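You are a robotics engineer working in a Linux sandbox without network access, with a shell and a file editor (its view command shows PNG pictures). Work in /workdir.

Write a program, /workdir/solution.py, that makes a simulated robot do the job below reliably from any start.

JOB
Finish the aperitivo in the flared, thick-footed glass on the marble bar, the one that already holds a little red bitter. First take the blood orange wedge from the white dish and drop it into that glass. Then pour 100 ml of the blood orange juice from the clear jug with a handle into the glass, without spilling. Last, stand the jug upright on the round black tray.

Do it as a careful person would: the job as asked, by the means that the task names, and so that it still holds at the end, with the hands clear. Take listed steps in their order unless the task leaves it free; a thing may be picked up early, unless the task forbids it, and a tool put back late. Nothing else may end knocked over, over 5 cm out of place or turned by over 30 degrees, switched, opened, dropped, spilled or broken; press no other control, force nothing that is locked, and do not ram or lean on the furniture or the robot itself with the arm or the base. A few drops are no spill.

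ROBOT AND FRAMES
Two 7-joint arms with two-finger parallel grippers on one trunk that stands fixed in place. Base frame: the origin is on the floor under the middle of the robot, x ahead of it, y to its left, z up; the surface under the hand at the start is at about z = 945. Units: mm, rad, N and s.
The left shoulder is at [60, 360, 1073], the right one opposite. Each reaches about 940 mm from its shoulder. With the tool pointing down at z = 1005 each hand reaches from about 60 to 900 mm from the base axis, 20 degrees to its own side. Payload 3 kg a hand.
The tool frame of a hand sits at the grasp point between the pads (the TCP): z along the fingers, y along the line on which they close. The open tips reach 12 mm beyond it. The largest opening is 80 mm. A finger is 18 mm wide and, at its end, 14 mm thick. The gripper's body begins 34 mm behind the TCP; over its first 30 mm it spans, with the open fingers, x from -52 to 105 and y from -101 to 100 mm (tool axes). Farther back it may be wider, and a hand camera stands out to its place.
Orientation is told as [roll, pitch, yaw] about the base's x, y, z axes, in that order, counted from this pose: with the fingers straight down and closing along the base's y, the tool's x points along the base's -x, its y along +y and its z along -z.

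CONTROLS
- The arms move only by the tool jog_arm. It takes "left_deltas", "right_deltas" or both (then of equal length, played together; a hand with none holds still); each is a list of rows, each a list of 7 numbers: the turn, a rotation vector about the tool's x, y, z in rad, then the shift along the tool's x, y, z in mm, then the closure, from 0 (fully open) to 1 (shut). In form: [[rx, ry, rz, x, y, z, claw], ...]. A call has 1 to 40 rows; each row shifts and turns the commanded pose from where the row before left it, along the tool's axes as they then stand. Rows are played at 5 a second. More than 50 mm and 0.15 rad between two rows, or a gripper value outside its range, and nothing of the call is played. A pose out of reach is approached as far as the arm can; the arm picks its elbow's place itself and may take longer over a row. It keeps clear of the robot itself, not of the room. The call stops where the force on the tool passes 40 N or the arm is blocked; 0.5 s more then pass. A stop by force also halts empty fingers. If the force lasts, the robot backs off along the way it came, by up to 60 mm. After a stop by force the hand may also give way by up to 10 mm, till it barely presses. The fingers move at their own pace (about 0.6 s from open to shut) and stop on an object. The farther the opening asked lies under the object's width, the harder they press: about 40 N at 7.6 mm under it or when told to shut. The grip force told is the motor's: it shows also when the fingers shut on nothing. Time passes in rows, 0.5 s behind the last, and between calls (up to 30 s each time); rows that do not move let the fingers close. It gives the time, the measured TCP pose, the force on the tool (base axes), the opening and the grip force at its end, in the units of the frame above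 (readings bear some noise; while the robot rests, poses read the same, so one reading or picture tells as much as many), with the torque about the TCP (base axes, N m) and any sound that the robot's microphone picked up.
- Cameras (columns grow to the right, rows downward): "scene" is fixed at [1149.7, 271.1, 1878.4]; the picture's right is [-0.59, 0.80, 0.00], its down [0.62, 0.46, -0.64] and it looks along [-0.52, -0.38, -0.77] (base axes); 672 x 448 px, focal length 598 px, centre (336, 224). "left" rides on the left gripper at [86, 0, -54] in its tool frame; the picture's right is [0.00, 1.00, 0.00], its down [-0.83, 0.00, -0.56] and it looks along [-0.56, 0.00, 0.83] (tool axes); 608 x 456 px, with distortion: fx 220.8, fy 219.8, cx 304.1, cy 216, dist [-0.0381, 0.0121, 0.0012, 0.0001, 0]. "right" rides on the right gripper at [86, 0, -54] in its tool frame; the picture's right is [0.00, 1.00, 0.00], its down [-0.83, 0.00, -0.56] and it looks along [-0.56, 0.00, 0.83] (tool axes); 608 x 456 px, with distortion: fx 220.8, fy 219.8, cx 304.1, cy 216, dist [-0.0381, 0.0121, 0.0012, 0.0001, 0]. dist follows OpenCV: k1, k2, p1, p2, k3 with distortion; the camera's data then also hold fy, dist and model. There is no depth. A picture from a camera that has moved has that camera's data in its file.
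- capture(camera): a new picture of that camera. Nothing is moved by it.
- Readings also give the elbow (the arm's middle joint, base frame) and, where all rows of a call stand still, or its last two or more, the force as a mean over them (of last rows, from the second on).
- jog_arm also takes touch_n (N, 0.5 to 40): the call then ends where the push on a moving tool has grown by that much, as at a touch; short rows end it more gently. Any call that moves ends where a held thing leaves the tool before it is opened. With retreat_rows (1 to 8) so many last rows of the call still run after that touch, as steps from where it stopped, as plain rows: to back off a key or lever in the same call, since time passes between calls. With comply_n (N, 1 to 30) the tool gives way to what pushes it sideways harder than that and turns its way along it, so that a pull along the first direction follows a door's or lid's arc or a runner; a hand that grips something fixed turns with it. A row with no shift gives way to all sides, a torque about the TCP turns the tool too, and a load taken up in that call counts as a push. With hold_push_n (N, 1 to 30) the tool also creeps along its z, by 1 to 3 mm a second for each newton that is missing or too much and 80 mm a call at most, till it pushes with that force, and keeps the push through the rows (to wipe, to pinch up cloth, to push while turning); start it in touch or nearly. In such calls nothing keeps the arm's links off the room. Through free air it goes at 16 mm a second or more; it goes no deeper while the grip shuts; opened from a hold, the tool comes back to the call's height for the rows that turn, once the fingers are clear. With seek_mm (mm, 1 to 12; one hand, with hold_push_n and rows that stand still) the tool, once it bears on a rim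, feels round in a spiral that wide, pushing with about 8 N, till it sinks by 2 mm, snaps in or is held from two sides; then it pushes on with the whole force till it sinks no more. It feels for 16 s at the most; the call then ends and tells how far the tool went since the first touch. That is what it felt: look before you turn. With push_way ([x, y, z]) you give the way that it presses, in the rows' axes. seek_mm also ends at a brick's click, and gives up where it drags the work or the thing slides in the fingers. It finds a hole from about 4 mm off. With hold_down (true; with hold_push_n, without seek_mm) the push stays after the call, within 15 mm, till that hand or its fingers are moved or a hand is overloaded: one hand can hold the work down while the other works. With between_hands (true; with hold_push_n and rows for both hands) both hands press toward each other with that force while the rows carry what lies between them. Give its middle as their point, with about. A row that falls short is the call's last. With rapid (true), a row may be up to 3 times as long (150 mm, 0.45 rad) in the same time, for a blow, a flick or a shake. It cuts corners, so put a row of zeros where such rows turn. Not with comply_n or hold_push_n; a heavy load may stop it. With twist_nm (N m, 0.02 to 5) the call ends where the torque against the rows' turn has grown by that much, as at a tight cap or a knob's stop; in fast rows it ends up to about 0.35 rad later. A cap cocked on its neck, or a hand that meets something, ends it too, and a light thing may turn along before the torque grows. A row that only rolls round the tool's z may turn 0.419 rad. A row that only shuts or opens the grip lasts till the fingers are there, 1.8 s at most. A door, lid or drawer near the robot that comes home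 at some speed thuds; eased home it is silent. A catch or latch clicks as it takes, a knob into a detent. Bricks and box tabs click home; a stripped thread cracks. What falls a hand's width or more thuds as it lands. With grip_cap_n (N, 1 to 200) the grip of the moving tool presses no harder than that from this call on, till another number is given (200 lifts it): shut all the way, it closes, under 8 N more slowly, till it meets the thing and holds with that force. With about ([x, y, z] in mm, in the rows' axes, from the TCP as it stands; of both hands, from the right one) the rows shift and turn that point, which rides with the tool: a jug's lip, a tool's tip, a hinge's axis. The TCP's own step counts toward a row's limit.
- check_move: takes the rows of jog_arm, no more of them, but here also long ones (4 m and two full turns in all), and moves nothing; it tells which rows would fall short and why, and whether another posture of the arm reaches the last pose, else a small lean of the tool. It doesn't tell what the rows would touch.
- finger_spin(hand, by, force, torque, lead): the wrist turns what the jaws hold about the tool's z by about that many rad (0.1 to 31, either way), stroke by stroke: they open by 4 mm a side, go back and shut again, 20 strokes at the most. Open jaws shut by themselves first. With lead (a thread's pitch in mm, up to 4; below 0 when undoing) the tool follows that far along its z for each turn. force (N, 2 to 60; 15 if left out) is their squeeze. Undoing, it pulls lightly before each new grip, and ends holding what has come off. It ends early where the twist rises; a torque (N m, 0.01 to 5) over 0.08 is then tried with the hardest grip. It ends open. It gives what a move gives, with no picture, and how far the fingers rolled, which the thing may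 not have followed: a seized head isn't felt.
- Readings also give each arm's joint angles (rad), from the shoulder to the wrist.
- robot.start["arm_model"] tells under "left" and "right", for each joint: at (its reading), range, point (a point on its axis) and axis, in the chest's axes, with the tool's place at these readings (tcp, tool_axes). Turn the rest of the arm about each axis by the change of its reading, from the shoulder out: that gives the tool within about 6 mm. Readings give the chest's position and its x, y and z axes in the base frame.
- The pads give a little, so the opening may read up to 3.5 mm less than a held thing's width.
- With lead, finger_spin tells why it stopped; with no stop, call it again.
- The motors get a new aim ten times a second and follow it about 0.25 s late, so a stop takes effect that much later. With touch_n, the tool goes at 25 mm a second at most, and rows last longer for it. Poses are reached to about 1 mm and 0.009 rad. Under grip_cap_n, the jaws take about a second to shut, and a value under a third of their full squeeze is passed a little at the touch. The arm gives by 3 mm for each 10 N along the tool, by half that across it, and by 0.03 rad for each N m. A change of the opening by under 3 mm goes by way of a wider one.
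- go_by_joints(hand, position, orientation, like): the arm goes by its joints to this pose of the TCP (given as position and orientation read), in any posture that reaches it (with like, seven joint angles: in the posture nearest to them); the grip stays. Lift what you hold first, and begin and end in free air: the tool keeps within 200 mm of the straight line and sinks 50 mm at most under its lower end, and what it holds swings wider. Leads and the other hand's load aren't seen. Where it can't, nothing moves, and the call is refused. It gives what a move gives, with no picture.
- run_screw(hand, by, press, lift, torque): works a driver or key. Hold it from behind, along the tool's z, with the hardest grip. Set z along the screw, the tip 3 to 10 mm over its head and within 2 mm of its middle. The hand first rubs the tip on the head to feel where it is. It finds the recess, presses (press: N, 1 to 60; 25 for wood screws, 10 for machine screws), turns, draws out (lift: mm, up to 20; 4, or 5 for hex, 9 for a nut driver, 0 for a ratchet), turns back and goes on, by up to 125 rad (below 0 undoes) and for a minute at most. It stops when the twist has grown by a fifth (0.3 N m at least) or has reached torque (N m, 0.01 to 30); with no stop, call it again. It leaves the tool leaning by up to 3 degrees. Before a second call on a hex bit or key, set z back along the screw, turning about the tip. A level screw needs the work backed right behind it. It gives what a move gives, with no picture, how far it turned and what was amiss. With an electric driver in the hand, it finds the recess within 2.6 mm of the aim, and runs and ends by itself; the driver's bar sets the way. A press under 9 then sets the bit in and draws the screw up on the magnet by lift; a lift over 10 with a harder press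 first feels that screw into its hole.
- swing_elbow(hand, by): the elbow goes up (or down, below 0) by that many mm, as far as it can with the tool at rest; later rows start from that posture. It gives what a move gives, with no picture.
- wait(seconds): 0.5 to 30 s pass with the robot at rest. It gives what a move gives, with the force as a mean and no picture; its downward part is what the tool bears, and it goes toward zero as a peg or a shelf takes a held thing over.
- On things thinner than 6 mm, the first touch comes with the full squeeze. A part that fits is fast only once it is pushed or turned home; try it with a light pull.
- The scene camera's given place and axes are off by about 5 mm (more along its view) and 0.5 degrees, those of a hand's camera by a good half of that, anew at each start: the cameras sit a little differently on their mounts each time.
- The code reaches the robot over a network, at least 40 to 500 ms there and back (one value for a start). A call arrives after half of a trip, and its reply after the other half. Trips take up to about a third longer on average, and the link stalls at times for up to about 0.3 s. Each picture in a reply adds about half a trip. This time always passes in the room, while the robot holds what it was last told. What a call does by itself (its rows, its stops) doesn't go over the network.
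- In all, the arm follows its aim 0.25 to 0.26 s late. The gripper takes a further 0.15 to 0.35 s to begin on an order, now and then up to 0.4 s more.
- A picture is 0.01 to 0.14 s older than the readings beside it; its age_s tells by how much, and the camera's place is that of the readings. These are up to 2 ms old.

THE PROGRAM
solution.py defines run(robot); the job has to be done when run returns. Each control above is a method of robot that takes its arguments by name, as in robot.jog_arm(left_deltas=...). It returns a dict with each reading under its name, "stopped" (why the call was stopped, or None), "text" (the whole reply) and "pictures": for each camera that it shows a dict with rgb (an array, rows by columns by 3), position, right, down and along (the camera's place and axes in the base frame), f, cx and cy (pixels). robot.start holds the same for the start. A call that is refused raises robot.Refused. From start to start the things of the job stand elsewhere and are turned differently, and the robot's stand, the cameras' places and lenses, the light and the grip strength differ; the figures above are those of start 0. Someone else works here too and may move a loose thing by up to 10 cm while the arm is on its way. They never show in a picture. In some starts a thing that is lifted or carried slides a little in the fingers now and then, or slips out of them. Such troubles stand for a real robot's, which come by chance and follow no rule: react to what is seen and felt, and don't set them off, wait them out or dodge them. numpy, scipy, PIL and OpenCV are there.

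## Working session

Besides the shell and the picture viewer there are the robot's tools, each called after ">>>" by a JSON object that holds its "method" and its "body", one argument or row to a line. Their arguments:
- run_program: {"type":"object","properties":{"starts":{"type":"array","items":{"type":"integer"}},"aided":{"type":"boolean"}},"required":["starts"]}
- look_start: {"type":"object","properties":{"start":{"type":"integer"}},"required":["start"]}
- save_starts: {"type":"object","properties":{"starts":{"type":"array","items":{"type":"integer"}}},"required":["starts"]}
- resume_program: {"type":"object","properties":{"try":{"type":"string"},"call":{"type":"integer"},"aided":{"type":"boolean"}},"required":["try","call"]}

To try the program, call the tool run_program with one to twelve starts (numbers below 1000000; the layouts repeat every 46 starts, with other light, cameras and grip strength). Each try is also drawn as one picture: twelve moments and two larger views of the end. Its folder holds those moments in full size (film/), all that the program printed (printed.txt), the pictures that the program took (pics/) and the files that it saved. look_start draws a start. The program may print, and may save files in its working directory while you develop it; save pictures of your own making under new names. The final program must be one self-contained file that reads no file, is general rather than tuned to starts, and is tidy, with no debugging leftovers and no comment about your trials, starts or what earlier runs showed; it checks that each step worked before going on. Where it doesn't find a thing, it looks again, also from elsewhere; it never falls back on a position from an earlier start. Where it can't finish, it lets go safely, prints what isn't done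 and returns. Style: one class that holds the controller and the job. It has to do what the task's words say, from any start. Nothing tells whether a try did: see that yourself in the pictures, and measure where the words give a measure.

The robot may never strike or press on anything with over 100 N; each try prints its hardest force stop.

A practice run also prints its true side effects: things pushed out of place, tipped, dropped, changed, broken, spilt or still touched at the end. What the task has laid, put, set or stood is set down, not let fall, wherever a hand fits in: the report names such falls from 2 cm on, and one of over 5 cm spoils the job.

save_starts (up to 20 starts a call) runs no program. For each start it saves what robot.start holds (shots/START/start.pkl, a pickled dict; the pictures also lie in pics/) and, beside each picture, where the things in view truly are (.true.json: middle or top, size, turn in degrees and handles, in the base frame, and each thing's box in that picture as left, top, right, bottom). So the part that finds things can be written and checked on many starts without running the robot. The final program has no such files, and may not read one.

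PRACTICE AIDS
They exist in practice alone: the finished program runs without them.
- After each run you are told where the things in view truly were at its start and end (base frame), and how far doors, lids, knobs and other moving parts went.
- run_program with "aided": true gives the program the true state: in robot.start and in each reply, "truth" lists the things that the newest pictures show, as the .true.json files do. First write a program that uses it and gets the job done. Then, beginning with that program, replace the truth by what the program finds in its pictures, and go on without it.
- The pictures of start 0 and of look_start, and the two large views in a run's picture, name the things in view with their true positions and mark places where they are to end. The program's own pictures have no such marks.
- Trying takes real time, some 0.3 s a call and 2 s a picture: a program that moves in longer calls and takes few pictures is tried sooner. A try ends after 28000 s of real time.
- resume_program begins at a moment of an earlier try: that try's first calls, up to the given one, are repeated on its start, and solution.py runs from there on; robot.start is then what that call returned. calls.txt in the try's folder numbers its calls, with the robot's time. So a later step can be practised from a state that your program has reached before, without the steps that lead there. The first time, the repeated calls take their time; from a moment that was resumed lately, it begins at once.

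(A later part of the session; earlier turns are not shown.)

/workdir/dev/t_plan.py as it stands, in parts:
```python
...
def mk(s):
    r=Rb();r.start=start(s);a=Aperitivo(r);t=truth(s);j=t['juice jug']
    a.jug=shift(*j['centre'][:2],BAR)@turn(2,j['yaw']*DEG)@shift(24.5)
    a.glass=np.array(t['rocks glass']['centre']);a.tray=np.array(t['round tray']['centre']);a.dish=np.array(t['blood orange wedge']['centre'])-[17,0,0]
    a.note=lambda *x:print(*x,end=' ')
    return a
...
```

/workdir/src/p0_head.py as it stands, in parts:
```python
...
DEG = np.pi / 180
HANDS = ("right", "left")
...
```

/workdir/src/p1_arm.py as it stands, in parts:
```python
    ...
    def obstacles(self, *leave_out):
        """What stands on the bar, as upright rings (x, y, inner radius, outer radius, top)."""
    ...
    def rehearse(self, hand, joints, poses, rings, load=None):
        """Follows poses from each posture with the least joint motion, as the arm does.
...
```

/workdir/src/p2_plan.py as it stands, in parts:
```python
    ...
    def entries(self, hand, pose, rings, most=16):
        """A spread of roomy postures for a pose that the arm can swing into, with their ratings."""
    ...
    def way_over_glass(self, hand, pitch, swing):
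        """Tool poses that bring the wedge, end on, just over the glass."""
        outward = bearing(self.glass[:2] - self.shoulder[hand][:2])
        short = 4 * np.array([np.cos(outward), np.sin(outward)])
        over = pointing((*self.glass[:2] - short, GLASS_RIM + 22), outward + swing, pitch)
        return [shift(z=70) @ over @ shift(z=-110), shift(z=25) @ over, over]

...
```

```bash
cd /workdir; ls; ls src dev; wc -l src/*; cat src/p0_head.py src/p1_arm.py
```

```text
dev
pics
runs
shots
solution.py
src
start0
dev:
a.png
b.png
c.png
crop.py
e1.py
e10.py
e11.py
e2.py
e3.py
e4.py
e5.py
e6.py
e7.py
e8.py
e9.py
geo1.py
k1.py
k2.py
k3.py
k4.py
k5.py
kin.py
kin2.py
lib.py
m0.png
m1.png
m2.png
m3.png
mont.py
mp.py
o0.txt
o1.txt
reachB.py
t2.py
t_plan.py
tr.py

src:
p0_head.py
p1_arm.py
p2_plan.py
  103 src/p0_head.py
  163 src/p1_arm.py
  228 src/p2_plan.py
  494 total
"""Finishes the aperitivo: wedge into the glass, 100 ml of juice on top, jug onto the tray.

Lengths are in mm, angles in rad, forces in N. A pose is a 4 x 4 matrix in the base frame.
"""
import itertools
import warnings

import cv2
import numpy as np
from scipy import ndimage
from scipy.optimize import least_squares
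from scipy.spatial.transform import Rotation

DEG = np.pi / 180
HANDS = ("right", "left")
BAR = 945.0
TOOL_DOWN = np.diag([-1.0, 1.0, -1.0])

# The jug's frame stands on the middle of its base; the handle is on its -x side.
JUG_RADIUS, JUG_HEIGHT = 46.0, 150.0
TOP_BAR, HANDLE_OUT = 123.0, 89.0
HOOK_OUT, HOOK_SKEW = 60.0, 20 * DEG
GLASS_RADIUS, GLASS_RIM = 44.0, BAR + 127
DISH_RADIUS, DISH_FLOOR, DISH_RIM = 80.0, BAR + 5, BAR + 24
TRAY_RADIUS, TRAY_FLOOR, TRAY_RIM = 175.0, BAR + 7, BAR + 24
DOSE = 1.0

# Balls (x, y, z, radius) that cover the gripper, its camera and the wrist, in the tool frame.
TOOL_BALLS = np.array([[0, 0, -8, 14], [0, 70, -62, 31], [0, -70, -62, 31], [0, 0, -66, 34], [86, 0, -56, 24],
                       [0, 0, -140, 52], [0, 0, -205, 56], [0, 0, -265, 52]], float)
JUG_BALLS = np.array([[27, 0, 12, 20], [-27, 0, 12, 20], [0, 27, 12, 20], [0, -27, 12, 20],
                      [0, 0, 50, 46], [0, 0, 80, 46], [0, 0, 110, 46]], float)


class Trouble(Exception):
    """A step has not worked."""


def shift(x=0.0, y=0.0, z=0.0):
    pose = np.eye(4)
    pose[:3, 3] = x, y, z
    return pose


def turn(axis, angle):
    """Turns about the axis numbered 0, 1 or 2, for one angle or an array of them."""
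    angle = np.asarray(angle, float)
    pose = np.tile(np.eye(4), angle.shape + (1, 1))
    i, j = (axis + 1) % 3, (axis + 2) % 3
    pose[..., i, i] = pose[..., j, j] = np.cos(angle)
    pose[..., j, i] = np.sin(angle)
    pose[..., i, j] = -np.sin(angle)
    return pose


def pointing(place, heading, pitch):
    """A tool pose with the fingers pitched below the heading and the camera on top."""
    return shift(*place) @ turn(2, heading) @ turn(1, np.pi / 2 + pitch) @ turn(2, np.pi)


def carry(pose, points):
    return np.asarray(points, float) @ pose[..., :3, :3].swapaxes(-1, -2) + pose[..., None, :3, 3]


def gap(a, b):
    """The shift and the rotation vector from pose a to pose b, in base axes."""
    spin = Rotation.from_matrix(b[..., :3, :3] @ a[..., :3, :3].swapaxes(-1, -2)).as_rotvec()
    return b[..., :3, 3] - a[..., :3, 3], spin


def in_steps(poses, mm, rad):
    """The straight ways from pose to pose, cut into even steps."""
    steps = []
    for a, b in zip(poses, poses[1:]):
        way, spin = gap(a, b)
        count = max(1, int(np.ceil(max(np.linalg.norm(way) / mm, np.linalg.norm(spin) / rad))))
        parts = np.arange(1, count + 1)[:, None] / count
        block = np.tile(a, (count, 1, 1))
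        block[:, :3, :3] = Rotation.from_rotvec(spin * parts).as_matrix() @ a[:3, :3]
        block[:, :3, 3] += way * parts
        steps.extend(block)
    return steps


def bearing(vector):
    return np.arctan2(vector[1], vector[0])


def wrapped(angle):
    return (angle + np.pi) % (2 * np.pi) - np.pi


class Aperitivo:
    def __init__(self, robot):
        self.robot = robot
        self.state = robot.start
        self.aim = {hand: self.measured(hand) for hand in HANDS}
        self.claw = {hand: 0.0 for hand in HANDS}
        self.limits = np.array(robot.start["arm_model"]["right"]["range"], float).T
        self.shoulder = {hand: np.add(robot.start["arm_model"][hand]["point"][0], robot.start["chest position"])
                         for hand in HANDS}
        self.jug = self.glass = self.tray = self.dish = None

    # ------------------------------------------------------------------ the arm's geometry

    @staticmethod
    def mirror(hand):
        return np.array([1, 1, 1, 1, 1, 1, 1] if hand == "right" else [-1, 1, -1, 1, -1, 1, -1])

    def links(self, hand, joints):
        """The frames of the seven joints and of the tool, for an array of postures."""
        joints = joints * self.mirror(hand)
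        offsets = [self.shoulder[hand], (0, 0, 0), (0, 0, 0), (82.5, 0, 316), (-82.5, 0, 384), (0, 0, 0), (-88, 0, 207)]
        frames, frame = [], np.eye(4)
        for k, offset in enumerate(offsets):
            frame = frame @ shift(*offset) @ turn(1 if k % 2 else 2, joints[:, k])
            frames.append(frame)
        return np.stack(frames, 1)

    def postures(self, hand, pose, count=90):
        """Postures that reach a pose, solved in closed form for a sweep of the last joint."""
        low, high = self.limits
        q7 = np.linspace(low[6], high[6], count) * self.mirror(hand)[6]
        wrist = (pose @ turn(2, -q7))[:, :3, :3]
        reach = pose[:3, 3] - self.shoulder[hand] - wrist @ [-88, 0, 207]
        upper, fore = np.hypot(82.5, 316), np.hypot(82.5, 384)
        found = []
        with np.errstate(invalid="ignore"):
            q4 = np.arccos(((reach ** 2).sum(1) - upper ** 2 - fore ** 2) / (2 * upper * fore))
            q4 += np.arctan2(82.5, 316) + np.arctan2(82.5, 384)
            w = turn(1, -q4)[:, :3, :3] @ [82.5, 0, 316] + [-82.5, 0, 384]
            u = np.einsum("nji,nj->ni", wrist, reach)
            roll = np.arcsin(-u[:, 1] / w[:, 0])
            for q5 in (roll, wrapped(np.pi - roll)):
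                q6 = wrapped(np.arctan2(w[:, 0] * np.cos(q5), w[:, 2]) - np.arctan2(u[:, 0], u[:, 2]) - 1.3) + 1.3
                arm = wrist @ (turn(1, -q6) @ turn(2, -q5) @ turn(1, -q4))[:, :3, :3]
                for way in (1, -1):
                    q1 = np.arctan2(way * arm[:, 1, 2], way * arm[:, 0, 2])
                    q3 = np.arctan2(way * arm[:, 2, 1], -way * arm[:, 2, 0])
                    found.append(np.c_[q1, way * np.arccos(arm[:, 2, 2]), q3, q4, q5, q6, q7] * self.mirror(hand))
            found = np.vstack(found)
            return found[((found > low) & (found < high)).all(1) & (np.abs(found[:, 0]) < 1.7)]

    def obstacles(self, *leave_out):
        """What stands on the bar, as upright rings (x, y, inner radius, outer radius, top)."""
        rings = {}
        if self.jug is not None:
            rings["jug"] = (*self.jug[:2, 3], 0, JUG_RADIUS + 5, BAR + JUG_HEIGHT)
        if self.glass is not None:
            rings["glass"] = (*self.glass[:2], 0, GLASS_RADIUS, GLASS_RIM)
        if self.tray is not None:
            rings["tray"] = (*self.tray[:2], TRAY_RADIUS - 12, TRAY_RADIUS, TRAY_RIM)
        if self.dish is not None:
            rings["dish"] = (*self.dish[:2], 0, DISH_RADIUS + 10, DISH_RIM)
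            rings["bar tools"] = (self.dish[0], self.dish[1] + 450, 0, 300, BAR + 110)
            rings["bottles"] = (self.dish[0] + 100, self.dish[1] + 700, 0, 350, BAR + 350)
        return np.array([ring for name, ring in rings.items() if name not in leave_out]).reshape(-1, 5)

    def ease(self, hand, joints, rings, load=None):
        """Rates postures by the room left to joint limits, the bar, the trunk and the things; above 0 is possible."""
        frames = self.links(hand, joints)
        elbow, wrist = frames[:, 3, :3, 3], frames[:, 4, :3, 3]
        balls = TOOL_BALLS if load is None else np.vstack([TOOL_BALLS, load])
        parts = np.linspace(0, 1, 4)[:, None]
        centres = np.concatenate([elbow[:, None] * (1 - parts) + wrist[:, None] * parts,
                                  carry(frames[:, 6], balls[:, :3])], 1)
        radii = np.r_[[80.0] * 4, balls[:, 3]]
        room = centres[..., 2] - BAR - radii
        room[:, 4] = np.inf
        for x, y, inner, outer, top in rings:
            out = np.hypot(centres[..., 0] - x, centres[..., 1] - y)
            beside = np.maximum(np.maximum(out - outer, inner - out), 0)
            room = np.minimum(room, np.hypot(beside, np.maximum(centres[..., 2] - top, 0)) - radii)
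        inward = (elbow[:, 1] - self.shoulder[hand][1]) * -np.sign(self.shoulder[hand][1])
        trunk = (centres[:, 3:, 0] - radii[3:]).min(1) - 130
        low, high = self.limits
        return np.minimum.reduce([(joints - low).min(1), (high - joints).min(1), joints[:, 3] - 0.5, room.min(1) / 25,
                                  trunk / 100, (300 - inward) / 150, (elbow[:, 2] - 1080) / 150])

    def rehearse(self, hand, joints, poses, rings, load=None):
        """Follows poses from each posture with the least joint motion, as the arm does.

        Returns the postures at the end and the worst rating on the way."""
        joints = np.array(joints, float).reshape(-1, 7)
        rating = np.ones(len(joints))
        for pose in in_steps(poses, 30, 0.1):
            alive = rating > 0
            if not alive.any():
                break
            now = joints[alive]
            for _ in range(2):
                frames = self.links(hand, now)
                axes = np.stack([frames[:, k, :3, 1 if k % 2 else 2] for k in range(7)], 1) * self.mirror(hand)[:, None]
                jacobian = np.concatenate([np.cross(axes, frames[:, 6:, :3, 3] - frames[:, :, :3, 3]) / 300, axes], 2)
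                way, spin = gap(frames[:, 6], pose)
                miss = np.c_[way / 300, spin]
                square = jacobian.swapaxes(1, 2) @ jacobian + 1e-4 * np.eye(6)
                now = now + (jacobian @ np.linalg.solve(square, miss[..., None]))[..., 0]
            smooth = (0.4 - np.abs(now - joints[alive]).max(1)) * 3
            rating[alive] = np.minimum.reduce([rating[alive], smooth, self.ease(hand, now, rings, load),
                                               1 - np.abs(miss).max(1) / 0.03])
            joints[alive] = now
        return joints, rating

    # ------------------------------------------------------------------ motion

    def measured(self, hand):
        pose = shift(*self.state[hand + "_position"])
        pose[:3, :3] = Rotation.from_euler("xyz", self.state[hand + "_orientation"]).as_matrix() @ TOOL_DOWN
        return pose

    def joints(self, hand):
        return np.array(self.state[hand + "_joint angles"], float)

    def opening(self, hand):
        return self.state[hand + "_opening"]

    def jog(self, hand, poses, mm=40.0, rad=0.12, **options):
        """Moves through the poses; returns why the arm stopped early, or None."""
        steps = [self.aim[hand]] + in_steps([self.aim[hand], *poses], mm, rad)
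        rows = []
        for a, b in zip(steps, steps[1:]):
            way, spin = gap(a, b)
            rows.append([*(spin @ a[:3, :3]).tolist(), *(way @ a[:3, :3]).tolist(), self.claw[hand]])
        for first in range(0, len(rows), 40):
            self.state = self.robot.jog_arm(**{hand + "_deltas": rows[first:first + 40]}, **options)
            self.aim[hand] = steps[min(first + 40, len(rows))]
            way, spin = gap(self.aim[hand], self.measured(hand))
            if self.state["stopped"] or np.linalg.norm(way) > 10 or np.linalg.norm(spin) > 0.06:
                self.aim[hand] = self.measured(hand)
                return self.state["stopped"] or "the arm fell short"
        return None

    def move(self, hand, poses, mm=40.0, rad=0.12, **options):
        stop = self.jog(hand, poses, mm, rad, **options)
        if stop:
            raise Trouble(stop)

    def settle(self, hand):
        """Takes out what the free tool is off its aim."""
        goal, self.aim[hand] = self.aim[hand], self.measured(hand)
        self.move(hand, [goal])

    def grip(self, hand, opening, force=200):
        self.claw[hand] = 1 - opening / 80
        return self.jog(hand, [self.aim[hand]] * 3, grip_cap_n=force)

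    def travel(self, hand, pose, posture):
        """Goes through free air to a pose, in the posture given."""
        with warnings.catch_warnings():
            warnings.simplefilter("ignore")
            angles = Rotation.from_matrix(pose[:3, :3] @ TOOL_DOWN).as_euler("xyz")
        try:
            self.state = self.robot.go_by_joints(hand=hand, position=pose[:3, 3].tolist(), orientation=angles.tolist(),
                                                 like=posture.tolist())
        except self.robot.Refused as refusal:
            raise Trouble(str(refusal)) from None
        self.aim[hand] = self.measured(hand)
        if self.state["stopped"]:
            raise Trouble(self.state["stopped"])

    def weigh(self, hand, seconds):
        """The weight that the hand bears."""
        self.state = self.robot.wait(seconds=seconds)
        return -self.state[hand + "_mean force"][2]
```

```bash
cd /workdir; cat src/p2_plan.py; cat dev/t_plan.py; cat dev/lib.py; cat dev/tr.py
```

```text
    # ------------------------------------------------------------------ planning

    def entries(self, hand, pose, rings, most=16):
        """A spread of roomy postures for a pose that the arm can swing into, with their ratings."""
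        joints = self.postures(hand, pose)
        if not len(joints):
            return joints, np.zeros(0)
        rating = self.ease(hand, joints, rings)
        order = [k for k in np.argsort(-rating) if rating[k] > 0.1]
        chosen = []
        for k in order:
            if len(chosen) < most and all(np.abs(joints[k] - joints[j]).max() > 0.15 for j in chosen):
                chosen.append(k)
        joints, rating = joints[chosen], rating[chosen]
        for part in np.linspace(0.15, 0.9, 6):
            midway = self.joints(hand) * (1 - part) + joints * part
            rating = np.minimum(rating, self.ease(hand, midway, rings) + 0.2)
        return joints, rating - 0.01 * np.abs(joints - self.joints(hand)).max(1, initial=0)

    @staticmethod
    def hook(side):
        """The tool's pose in the jug's frame: level, from one side, with the jaws above and below the top bar."""
        level = pointing((-HOOK_OUT, 0, TOP_BAR), -side * (np.pi / 2 - HOOK_SKEW), 0)
        return level @ turn(2, side * np.pi / 2)

    @staticmethod
    def way_in(held):
        """From high above to the hold on the handle; the finger goes through the middle of the loop."""
        before = held @ shift(6, 0, -55)
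        return [shift(z=150) @ before, before, held @ shift(6), held]

    @staticmethod
    def way_up(jug):
        """Jug poses from standing to carried. It is carried tipped a little, which eases the grip."""
        pivot = shift(-HOOK_OUT, 0, TOP_BAR)
        return [jug, shift(z=45) @ jug, shift(z=90) @ jug @ pivot @ turn(1, 25 * DEG) @ np.linalg.inv(pivot)]

    def tipped(self, heading, tilt):
        """The jug's pose at a tilt, with the lip opposite the handle drawing in over the glass."""
        knots = np.array([25, 45, 55, 75]) * DEG
        back, up = np.interp(tilt, knots, [75, 25, 12, 12]), np.interp(tilt, knots, [55, 48, 35, 27])
        return (shift(*self.glass[:2], GLASS_RIM + up) @ turn(2, heading) @ shift(-back) @ turn(1, tilt)
                @ shift(-JUG_RADIUS, 0, -JUG_HEIGHT))

    @staticmethod
    def jug_load(grip):
        return np.c_[carry(np.linalg.inv(grip), JUG_BALLS[:, :3]), JUG_BALLS[:, 3] - 10]

    def plan_pour(self, hand, joints, start, grip):
        """For each heading of the pour: (heading, postures beside the glass, ratings)."""
        rings, load = self.obstacles("jug"), self.jug_load(grip)
        side = -np.sign(grip[1, 2])
        plans = []
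        for swing in (45, 60, 30, 75):
            heading = bearing(self.glass[:2] - self.shoulder[hand][:2]) + side * swing * DEG
            tilts = [self.tipped(heading, tilt * DEG) @ grip for tilt in (25, 45, 55, 72)]
            ready, rating = self.rehearse(hand, joints, [start, tilts[0]], rings, load)
            if rating.max() > 0:
                plans.append((heading, ready, np.minimum(rating, self.rehearse(hand, ready, tilts, rings, load)[1])))
        return plans

    def plan_landing(self, hand, joints, start, grip, places):
        """The best (rating, jug pose) for standing the jug at one of the places, and each posture's best rating."""
        rings, load = self.obstacles("jug"), self.jug_load(grip)
        side = -np.sign(grip[1, 2])
        best, ratings = (0, None), np.zeros(len(joints))
        for place, handicap in places:
            for swing in (30, 0, 60, -30, 120, 150):
                jug = shift(*place) @ turn(2, bearing(place - self.shoulder[hand]) + side * swing * DEG)
                down = [pose @ grip for pose in self.way_up(jug)[::-1]]
                there, rating = self.rehearse(hand, joints, [start, *down[:2]], rings, load)
                if rating.max() > handicap:
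                    out = self.rehearse(hand, there, [down[1], *self.way_in(down[2])[::-1]], rings)[1]
                    rating = np.minimum(rating, out) - handicap
                    ratings = np.maximum(ratings, rating)
                    if rating.max() > best[0]:
                        best = rating.max(), jug
                if ratings.min() > 0.45 or best[0] > 0.6:
                    return best, ratings
            if best[0] > 0.35:
                break
        return best, ratings

    def tray_places(self, hand):
        inward = self.shoulder[hand][:2] - self.tray[:2]
        inward /= np.linalg.norm(inward)
        return [(np.r_[self.tray[:2] + inward * off, TRAY_FLOOR], abs(off) / 1000) for off in (0, 35, -35, 70)]

    def plan_hook(self, hand, side, jug, pour):
        """Rates taking the jug with this hand from this side for what is left to do: (rating, posture)."""
        grip = self.hook(side)
        way = self.way_in(jug @ grip)
        rings = self.obstacles("jug")
        entries, rating = self.entries(hand, way[0], self.obstacles())
        if not len(entries):
            return 0, None
        joints, reached = self.rehearse(hand, entries, way, rings)
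        up = [pose @ grip for pose in self.way_up(jug)]
        joints, lifted = self.rehearse(hand, joints, up[:2], rings)
        joints, raised = self.rehearse(hand, joints, up[1:], rings, self.jug_load(grip))
        rating = np.minimum.reduce([rating, reached, lifted, raised])
        keep = rating > 0.1
        if not keep.any():
            return 0, None
        entries, joints, rating, start = entries[keep], joints[keep], rating[keep], up[-1]
        if pour:
            plans = self.plan_pour(hand, joints, start, grip)
            if not plans:
                return 0, None
            heading, joints, poured = max(plans, key=lambda plan: np.minimum(plan[2], rating).max())
            rating, start = np.minimum(rating, poured), self.tipped(heading, 25 * DEG) @ grip
            if rating.max() <= 0:
                return 0, None
        landed = self.plan_landing(hand, joints, start, grip, self.tray_places(hand))[1]
        rating = np.minimum(rating, np.where(landed > 0.12, landed + 0.2, 0.12 if pour else 0))
        return rating.max(), entries[rating.argmax()]

    def way_round(self, hand, goal, azimuth, flip):
        """Tool poses that pinch the jug's rim from above and carry the jug, just clear of the bar, to a goal pose."""
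        pinch = turn(2, azimuth) @ shift(JUG_RADIUS - 2, 0, JUG_HEIGHT - 11) @ turn(2, flip * np.pi / 2) @ turn(1, np.pi)
        raised = shift(z=12) @ self.jug
        jugs = [self.jug, raised, *in_steps([raised, shift(z=12) @ goal], 20, 0.2), goal]
        tools = [jug @ pinch for jug in jugs]
        return [self.aloft(hand, tools[0]), shift(z=45) @ tools[0], *tools,
                shift(z=45) @ tools[-1], self.aloft(hand, tools[-1])]

    def aloft(self, hand, pose):
        """A pose well above the one given, drawn in toward the shoulder where the reach is short."""
        inward = self.shoulder[hand][:2] - pose[:2, 3]
        far = np.linalg.norm(inward)
        return shift(*inward * max(0, far - 620) / far, 140) @ pose

    def way_is_free(self, goal):
        """Whether the jug and its handle pass the other things on the way to a goal pose."""
        jugs = np.array([self.jug, *in_steps([self.jug, goal], 20, 0.2)])
        spots = carry(jugs, [[0, 0, 0], [-HANDLE_OUT, 0, 0]])
        for x, y, _, outer, top in self.obstacles("jug"):
            room = np.hypot(spots[..., 0] - x, spots[..., 1] - y) - outer - [JUG_RADIUS, 6]
            room = room.min(1) if top > DISH_RIM else room[:, 0]
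            if room.min() < min(15, room[0] - 1):
                return False
        return True

    def plan_shift(self, goal):
        """The best (rating, hand, posture, tool poses) for taking the jug to a goal pose by its rim."""
        best = (0, None, None, None)
        rings = self.obstacles("jug")
        for hand in HANDS:
            for azimuth in np.array([20, 80, -40, 140, -140]) * DEG:
                for flip in (1, -1):
                    way = self.way_round(hand, goal, azimuth, flip)
                    entries, rating = self.entries(hand, way[0], self.obstacles(), most=4)
                    if len(entries):
                        rating = np.minimum(rating, self.rehearse(hand, entries, way, rings)[1])
                        if rating.max() > best[0]:
                            best = rating.max(), hand, entries[rating.argmax()], way
                    if best[0] > 0.5:
                        return best
        return best

    def plan_jug(self, pour):
        """Chooses how to take the jug, shifted first if it stands awkwardly.

        Returns (hand, side, posture, plan of the shift or None)."""
        best = (0, None)
        for hand in HANDS:
            for side in (1, -1):
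                rating, posture = self.plan_hook(hand, side, self.jug, pour)
                if rating > best[0]:
                    best = rating, (hand, side, posture, None)
        here = self.jug[:2, 3]
        places = [here + (x, y) for x in (0, -70, 70, -140, 140) for y in (0, -60, 60, -120, 120)]
        places = sorted((p for p in places if 470 < p[0] < 720), key=lambda p: np.linalg.norm(p - here))
        for tried, place in enumerate(places):
            for hand, side, swing in itertools.product(HANDS, (1, -1), (10 * DEG, -20 * DEG, 35 * DEG)):
                if best[0] > 0.35 - 0.02 * tried:
                    break
                goal = shift(*place, BAR) @ turn(2, bearing(place - self.shoulder[hand][:2]) + side * swing)
                if self.way_is_free(goal):
                    rating, posture = self.plan_hook(hand, side, goal, pour)
                    if 0.9 * rating > best[0] + 0.03:
                        shifting = self.plan_shift(goal)
                        if min(0.9 * rating, shifting[0]) > best[0]:
                            best = min(0.9 * rating, shifting[0]), (hand, side, posture, shifting)
        if best[1] is None:
            raise Trouble("no arm can take the jug where it stands")
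        self.note("plan", round(best[0], 2), best[1][:2], best[1][3] and best[1][3][:2])
        return best[1]

    def way_over_glass(self, hand, pitch, swing):
        """Tool poses that bring the wedge, end on, just over the glass."""
        outward = bearing(self.glass[:2] - self.shoulder[hand][:2])
        short = 4 * np.array([np.cos(outward), np.sin(outward)])
        over = pointing((*self.glass[:2] - short, GLASS_RIM + 22), outward + swing, pitch)
        return [shift(z=70) @ over @ shift(z=-110), shift(z=25) @ over, over]

    def plan_drop(self, hand):
        """The best (rating, posture, tool poses) for bringing the wedge over the glass."""
        best = (0, None, None)
        for pitch, swing in itertools.product((35 * DEG, 25 * DEG), (0, 15 * DEG, -15 * DEG)):
            way = self.way_over_glass(hand, pitch, swing)
            entries, rating = self.entries(hand, way[0], self.obstacles(), most=8)
            if len(entries):
                rating = np.minimum(rating, self.rehearse(hand, entries, way, self.obstacles())[1])
                if rating.max() > best[0]:
                    best = rating.max(), entries[rating.argmax()], way
        return best

    def plan_wedge(self, wedge):
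        """Chooses (hand, posture, tool pose in the wedge's frame) for taking the wedge across its width."""
        best = (0, None)
        for hand in HANDS[::-1]:
            dropped = self.plan_drop(hand)[0]
            for flip in (0, np.pi):
                grip = turn(2, flip) @ turn(1, np.pi)
                way = [self.aloft(hand, shift(z=100) @ wedge @ grip), shift(z=100) @ wedge @ grip, wedge @ grip]
                entries, rating = self.entries(hand, way[0], self.obstacles(), most=8)
                if len(entries):
                    rating = np.minimum(rating, self.rehearse(hand, entries, way, self.obstacles("dish"))[1])
                    if dropped > 0 and rating.max() + dropped > best[0] and rating.max() > 0:
                        best = rating.max() + dropped, (hand, entries[rating.argmax()], grip)
            if best[0] > 0.5:
                break
        if best[1] is None:
            raise Trouble("no arm can bring the wedge to the glass")
        self.note("wedge plan", round(best[0], 2), round(dropped, 2), best[1][:2])
        return best[1]

import sys,time
src=''.join(open('/workdir/src/'+f).read() for f in('p0_head.py','p1_arm.py','p2_plan.py'))
exec(src)
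from tr import *
np.set_printoptions(precision=2,suppress=True,linewidth=200)
class Rb: pass
def mk(s):
    r=Rb();r.start=start(s);a=Aperitivo(r);t=truth(s);j=t['juice jug']
    a.jug=shift(*j['centre'][:2],BAR)@turn(2,j['yaw']*DEG)@shift(24.5)
    a.glass=np.array(t['rocks glass']['centre']);a.tray=np.array(t['round tray']['centre']);a.dish=np.array(t['blood orange wedge']['centre'])-[17,0,0]
    a.note=lambda *x:print(*x,end=' ')
    return a
if __name__=='__main__':
  for s in range(int(sys.argv[1]),46,2):
    a=mk(s);t0=time.time();print(s,end=' ')
    try:
        w=truth(s)['blood orange wedge'];a.plan_wedge(shift(*w['centre'][:2],DISH_FLOOR+13.5)@turn(2,w['yaw']*DEG));p=a.plan_jug(True)
    except Trouble as e: print(e,end=' ')
    print('%.1fs'%(time.time()-t0),flush=True)
import numpy as np, cv2, pickle, time
from scipy.spatial.transform import Rotation as Rot
R0=np.diag([-1.,1,-1])
UP=np.array([0,0,1.])
def rv(v): return Rot.from_rotvec(v).as_matrix()
def lg(R): return Rot.from_matrix(R).as_rotvec()
def rz(a): return rv([0,0,a])
def toolR(heading,pitch,camup=True):
    "tool z heading (rad) and pitch below the horizontal"
    h=np.array([np.cos(heading),np.sin(heading),0])
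    z=h*np.cos(pitch)-UP*np.sin(pitch); x=h*np.sin(pitch)+UP*np.cos(pitch)
    if not camup: x=-x
    return np.c_[x,np.cross(z,x),z]
CAM=np.array([86,0,-54.])
def project(c,P):
    d=np.asarray(P,float)-c['position']
    z=d@c['along'];x=d@c['right']/z;y=d@c['down']/z
    if 'dist' in c:
        k1,k2,p1,p2,k3=c['dist'];r2=x*x+y*y;g=1+r2*(k1+r2*(k2+r2*k3))
        x,y=x*g+2*p1*x*y+p2*(r2+2*x*x),y*g+p1*(r2+2*y*y)+2*p2*x*y
    return np.stack([c['f']*x+c['cx'],c.get('fy',c['f'])*y+c['cy']],-1)
class B:
    def __init__(s,robot):
        s.r=robot;s.last=robot.start;s.claw={'left':0,'right':0};s.truth={};s.note(robot.start);s.n=0
    def note(s,o):
        if 'left_position' in o: s.last=o
        t=o.get('truth')
        if t:
            if isinstance(t,dict): t=t.get('things',t)
            for k in t: s.truth[k['name']]=k
        return o
    def pose(s,h):
        return np.array(s.last[h+'_position'],float),Rot.from_euler('xyz',s.last[h+'_orientation']).as_matrix()@R0
    def rows(s,h,way,mm=40,rad=0.12,claw=None,start=None):
        p,R=start or s.pose(h);out=[]
        if claw is None: claw=s.claw[h]
        for q,Q in way:
            q=np.array(q,float);w=lg(R.T@Q);n=max(1,int(np.ceil(max(np.linalg.norm(q-p)/mm,np.linalg.norm(w)/rad))))
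            d=(q-p)/n
            for i in range(n):
                out.append([*map(float,w/n),*map(float,R.T@d),claw]);R=R@rv(w/n)
            p=q
        return out
    def jog(s,h,rows,**k):
        for i in range(0,len(rows),40):
            o=s.note(s.r.jog_arm(**{h+'_deltas':rows[i:i+40]},**k))
            if o['stopped']: print('STOPPED',o['stopped']);break
        return o
    def go(s,h,p,R,mm=40,rad=0.12,**k):
        o=s.jog(h,s.rows(h,[(p,R)],mm,rad),**k)
        q,Q=s.pose(h);print('t',o['time'],h,'go',np.round(p),'err',np.round(q-p,1),np.round(lg(Q@R.T),3),'q',o[h+'_joint angles'],'F',o[h+'_contact_force'],o[h+'_moment'],'open',o[h+'_opening'],o[h+'_finger_force'])
        return o
    def gj(s,h,p,R,like=None):
        k={} if like is None else {'like':list(map(float,like))}
        o=s.note(s.r.go_by_joints(hand=h,position=list(map(float,p)),orientation=list(map(float,Rot.from_matrix(R@R0).as_euler('xyz'))),**k))
        q,Q=s.pose(h);print('t',o['time'],h,'gj',np.round(p),'err',np.round(q-p,1),np.round(lg(Q@R.T),3),'q',o[h+'_joint angles'],o['stopped'])
        return o
    def grip(s,h,c,**k):
        s.claw[h]=c
        o=s.jog(h,[[0,0,0,0,0,0,c]]*3,**k);print('grip',o[h+'_opening'],o[h+'_finger_force'],o[h+'_contact_force'],o[h+'_moment']);return o
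    def cap(s,c,tag=''):
        o=s.note(s.r.capture(camera=c));s.n+=1
        pickle.dump(dict(pic=o['pictures'][c],truth=dict(s.truth),state={k:v for k,v in s.last.items() if k not in('pictures','text')}),open(f'c{s.n:02d}_{c}{tag}.pkl','wb'))
        return o
def jugframe(t):
    R=rz(np.radians(t['yaw']));return np.array([*t['centre'][:2],t['foot_top_z'][0]])+R@[24.5,0,0],R
def rollto(b,h,p,R,sign):
    "go with the roll the stated way round"
    q,Q=b.pose(h);M=Q@rz(sign*1.5)
    return b.jog(h,b.rows(h,[(q,M),(p,R)]))
import json,pickle,numpy as np
def truth(s):
    T={}
    for c in ['scene','left','right']:
        for t in json.load(open(f'/workdir/shots/{s}/pics/000_{c}.true.json'))['things']:
            T.setdefault(t['name'],t)
    return T
def start(s): return pickle.load(open(f'/workdir/shots/{s}/start.pkl','rb'))
```

View /workdir/start0/pics/000_scene.png

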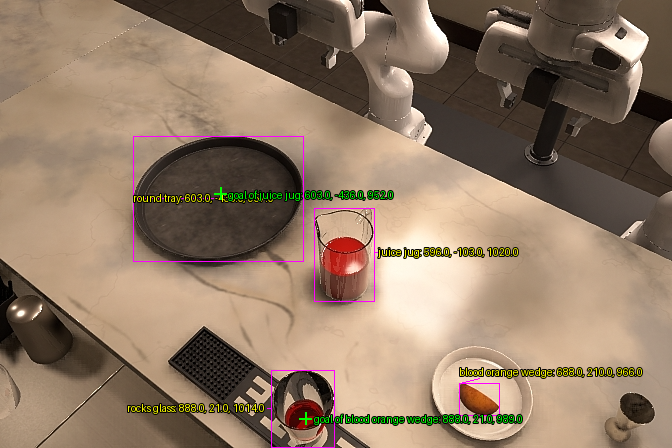

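```bash
cd /workdir; cat dev/mont.py dev/mp.py dev/crop.py; python -c "
import cv2,numpy as np
a=[cv2.imread(f'shots/{s}/pics/000_{c}.png') for s in (15,) for c in ('left','right')]
cv2.imwrite('dev/a.png',np.hstack(a))
"; cat shots/15/pics/000_scene.true.json | head -80
```

```text
from PIL import Image, ImageDraw
import sys
def mont(files,out,cols=3,scale=1.0,labels=None):
    ims=[Image.open(f).convert('RGB') if isinstance(f,str) else Image.fromarray(f) for f in files]
    ims=[i.resize((int(i.width*scale),int(i.height*scale)),Image.LANCZOS) for i in ims]
    w=max(i.width for i in ims);h=max(i.height for i in ims)
    rows=(len(ims)+cols-1)//cols
    M=Image.new('RGB',(w*cols,h*rows))
    for k,i in enumerate(ims):
        if labels: ImageDraw.Draw(i).text((3,3),str(labels[k]),fill=(0,255,0))
        M.paste(i,((k%cols)*w,(k//cols)*h))
    M.save(out)
import pickle,glob,sys
from mont import mont
fs=sorted(glob.glob('/workdir/runs/%s*/c*.pkl'%sys.argv[1]))
sel=[f for f in fs if int(f.split('/')[-1][1:].split('_')[0][:3]) in map(int,sys.argv[3].split(','))]
mont([pickle.load(open(f,'rb'))['pic']['rgb'] for f in sel],'a.png',int(sys.argv[2]),float(sys.argv[4]) if len(sys.argv)>4 else 1,[f.split('/')[-1] for f in sel])
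from tr import *
from mont import *
from PIL import Image
def crops(name,cam,starts,out,half=60,sc=3,cols=5):
    ims=[];labs=[]
    for s in starts:
        ts=[t for t in json.load(open(f'/workdir/shots/{s}/pics/000_{cam}.true.json'))['things'] if t['name']==name]
        if not ts: continue
        b=ts[0]['box'];cx=(b[0]+b[2])//2;cy=(b[1]+b[3])//2
        im=Image.open(f'/workdir/shots/{s}/pics/000_{cam}.png').convert('RGB').crop((cx-half,cy-half,cx+half,cy+half))
        ims.append(np.array(im));labs.append(f"{s} yaw {ts[0]['yaw']}")
    mont(ims,out,cols,sc,labs)
{"time_s": 0.0, "things": [{"name": "blood orange wedge", "centre": [626.0, 246.0, 966.0], "size": [70.0, 33.0, 31.0], "yaw": -90.0, "tilt": 0, "foot_top_z": [950.0, 981.0], "box": [468, 219, 494, 236]}, {"name": "rocks glass", "centre": [888.0, 21.0, 1014.0], "size": [89.0, 89.0, 115.0], "yaw": -118.0, "tilt": 0, "foot_top_z": [957.0, 1072.0], "box": [440, 312, 488, 366]}, {"name": "juice jug", "centre": [711.0, 68.0, 1020.0], "size": [142.0, 94.0, 150.0], "yaw": 88.0, "tilt": 0, "foot_top_z": [945.0, 1095.0], "handles": [[710.0, 6.0, 1027.0]], "box": [410, 225, 479, 294]}, {"name": "round tray", "centre": [528.0, -338.0, 957.0], "size": [350.0, 350.0, 24.0], "yaw": -44.0, "tilt": 0, "foot_top_z": [945.0, 969.0], "box": [169, 205, 319, 335]}]}
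```

View /workdir/dev/a.png

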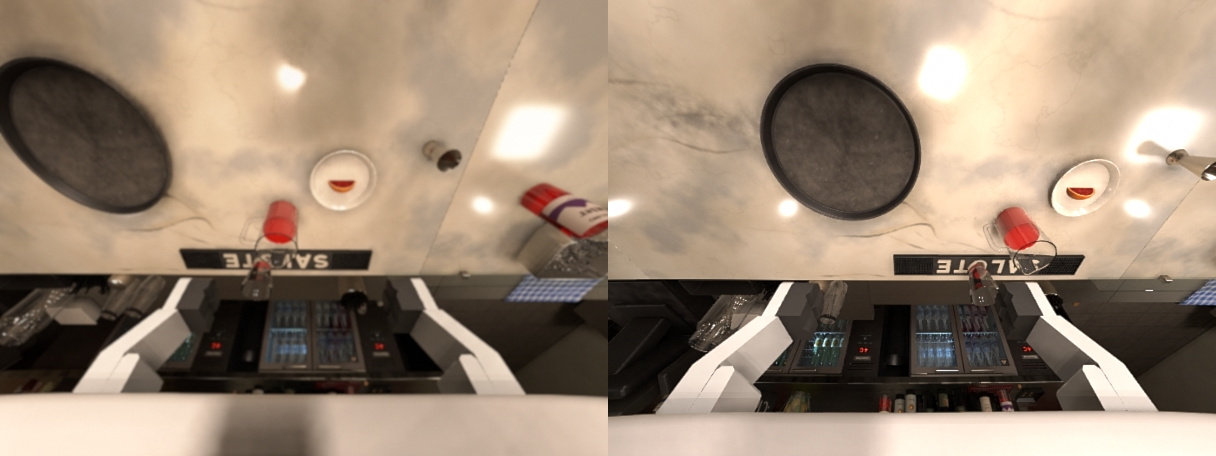

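```bash
cd /workdir/dev; cat > t3.py <<'E'
from t_plan import *
for s in (15,24,5,11,19,0,1):
    a=mk(s);print(s,a.jug[:2,3],a.glass[:2])
    for hand in HANDS:
        for pitch in (25,35,45,55,70):
            row=[]
            for swing in (-45,-30,-15,0,15,30,45):
                way=a.way_over_glass(hand,pitch*DEG,swing*DEG)
                e,r=a.entries(hand,way[0],a.obstacles(),most=8)
                if len(e): r=np.minimum(r,a.rehearse(hand,e,way,a.obstacles())[1]).max()
                else: r=-1
                row.append(r)
            print('  ',hand,pitch,np.array(row))
E
python t3.py
```

```text
15 [711.86  92.49] [888.  21.]
   right 25 [-0.    0.46  0.46  0.46  0.46  0.27  0.03]
   right 35 [-0.01  0.3   0.47  0.5   0.4   0.08 -0.07]
   right 45 [-1.   -0.    0.19  0.28  0.18 -0.1  -1.  ]
   right 55 [-1 -1 -1 -1 -1 -1 -1]
   right 70 [-1 -1 -1 -1 -1 -1 -1]
   left 25 [ 0.19  0.03 -0.37 -0.3  -0.13 -0.01  0.24]
   left 35 [ 0.13  0.13 -0.21 -0.08 -0.    0.44  0.18]
   left 45 [-1.    0.14  0.16  0.39  0.44  0.28 -1.  ]
   left 55 [-1.   -1.    0.11  0.06  0.11 -1.   -1.  ]
   left 70 [-1 -1 -1 -1 -1 -1 -1]
24 [651.32 123.01] [888. -29.]
   right 25 [0.42 0.46 0.46 0.46 0.46 0.39 0.37]
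   right 35 [0.24 0.5  0.5  0.5  0.5  0.17 0.17]
   right 45 [-1.    0.33  0.49  0.53  0.44  0.16 -1.  ]
   right 55 [-1.   -1.   -0.    0.16 -0.01 -1.   -1.  ]
   right 70 [-1 -1 -1 -1 -1 -1 -1]
   left 25 [-0.   -0.01 -0.36 -0.17 -0.1  -0.03 -0.05]
   left 35 [-0.07 -0.01 -0.23 -0.05 -0.22  0.24 -0.01]
   left 45 [-1.   -0.02  0.09  0.21  0.1  -0.12 -1.  ]
   left 55 [-1 -1 -1 -1 -1 -1 -1]
   left 70 [-1 -1 -1 -1 -1 -1 -1]
5 [624.25 147.55] [888.  21.]
   right 25 [0.05 0.46 0.46 0.46 0.46 0.27 0.04]
   right 35 [-0.03  0.3   0.47  0.5   0.41  0.08 -0.05]
   right 45 [-1.   -0.    0.2   0.28  0.18 -0.08 -1.  ]
   right 55 [-1 -1 -1 -1 -1 -1 -1]
   right 70 [-1 -1 -1 -1 -1 -1 -1]
   left 25 [ 0.24  0.23 -0.03 -0.05 -0.09  0.31  0.39]
   left 35 [ 0.13  0.13 -0.08 -0.08  0.19  0.47  0.18]
   left 45 [-1.    0.02  0.29  0.46  0.45  0.28 -1.  ]
   left 55 [-1.   -1.    0.11  0.06  0.11 -1.   -1.  ]
   left 70 [-1 -1 -1 -1 -1 -1 -1]
11 [717.75 101.77] [888.  71.]
   right 25 [-0.13  0.01  0.31  0.33  0.27  0.01 -1.01]
   right 35 [-1.   -0.    0.08  0.18  0.08 -0.09 -1.  ]
   right 45 [-1.   -1.   -0.11 -0.15 -0.01 -1.   -1.  ]
   right 55 [-1 -1 -1 -1 -1 -1 -1]
   right 70 [-1 -1 -1 -1 -1 -1 -1]
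   left 25 [ 0.28  0.23 -0.1  -0.02 -0.03  0.09  0.3 ]
   left 35 [ 0.31  0.2  -0.01 -0.08  0.22  0.5   0.44]
   left 45 [-1.    0.25  0.55  0.55  0.55  0.51  0.19]
   left 55 [-1.    0.07  0.34  0.41  0.36  0.14 -1.  ]
   left 70 [-1 -1 -1 -1 -1 -1 -1]
19 [698.13 168.22] [888.  71.]
   right 25 [-0.51  0.09  0.31  0.34  0.27  0.01 -0.56]
   right 35 [-1.   -0.02  0.08  0.18  0.08 -0.09 -1.  ]
   right 45 [-1.   -1.   -0.05 -0.14 -0.   -1.   -1.  ]
   right 55 [-1 -1 -1 -1 -1 -1 -1]
   right 70 [-1 -1 -1 -1 -1 -1 -1]
   left 25 [ 0.39  0.21 -0.04 -0.09 -0.15  0.09  0.46]
   left 35 [ 0.31  0.18 -0.29 -0.08  0.17  0.5   0.45]
   left 45 [-1.    0.21  0.18  0.46  0.55  0.51  0.19]
   left 55 [-1.    0.08  0.34  0.41  0.36  0.14 -1.  ]
   left 70 [-1 -1 -1 -1 -1 -1 -1]
0 [ 620.37 -100.44] [888.  21.]
   right 25 [-0.34 -0.04 -0.1  -0.   -0.12 -0.04 -0.3 ]
   right 35 [-0.    0.15 -0.04 -0.07 -0.02  0.02 -0.1 ]
   right 45 [-1.   -0.01  0.19  0.23  0.14 -0.13 -1.  ]
   right 55 [-1 -1 -1 -1 -1 -1 -1]
   right 70 [-1 -1 -1 -1 -1 -1 -1]
   left 25 [0.33 0.31 0.46 0.46 0.46 0.46 0.39]
   left 35 [0.12 0.15 0.5  0.5  0.5  0.5  0.17]
   left 45 [-1.    0.14  0.41  0.49  0.45  0.27 -1.  ]
   left 55 [-1.   -1.    0.09 -0.01  0.09 -1.   -1.  ]
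   left 70 [-1 -1 -1 -1 -1 -1 -1]
1 [485.98 102.78] [888.  21.]
   right 25 [0.04 0.46 0.46 0.46 0.46 0.27 0.02]
   right 35 [-0.01  0.3   0.47  0.5   0.4   0.08 -0.08]
   right 45 [-1.   -0.    0.19  0.28  0.18 -0.11 -1.  ]
   right 55 [-1 -1 -1 -1 -1 -1 -1]
   right 70 [-1 -1 -1 -1 -1 -1 -1]
   left 25 [0.33 0.31 0.46 0.46 0.46 0.46 0.27]
   left 35 [0.12 0.15 0.5  0.5  0.5  0.49 0.05]
   left 45 [-1.    0.14  0.42  0.49  0.45  0.27 -1.  ]
   left 55 [-1.   -1.    0.1  -0.01  0.09 -1.   -1.  ]
   left 70 [-1 -1 -1 -1 -1 -1 -1]
```

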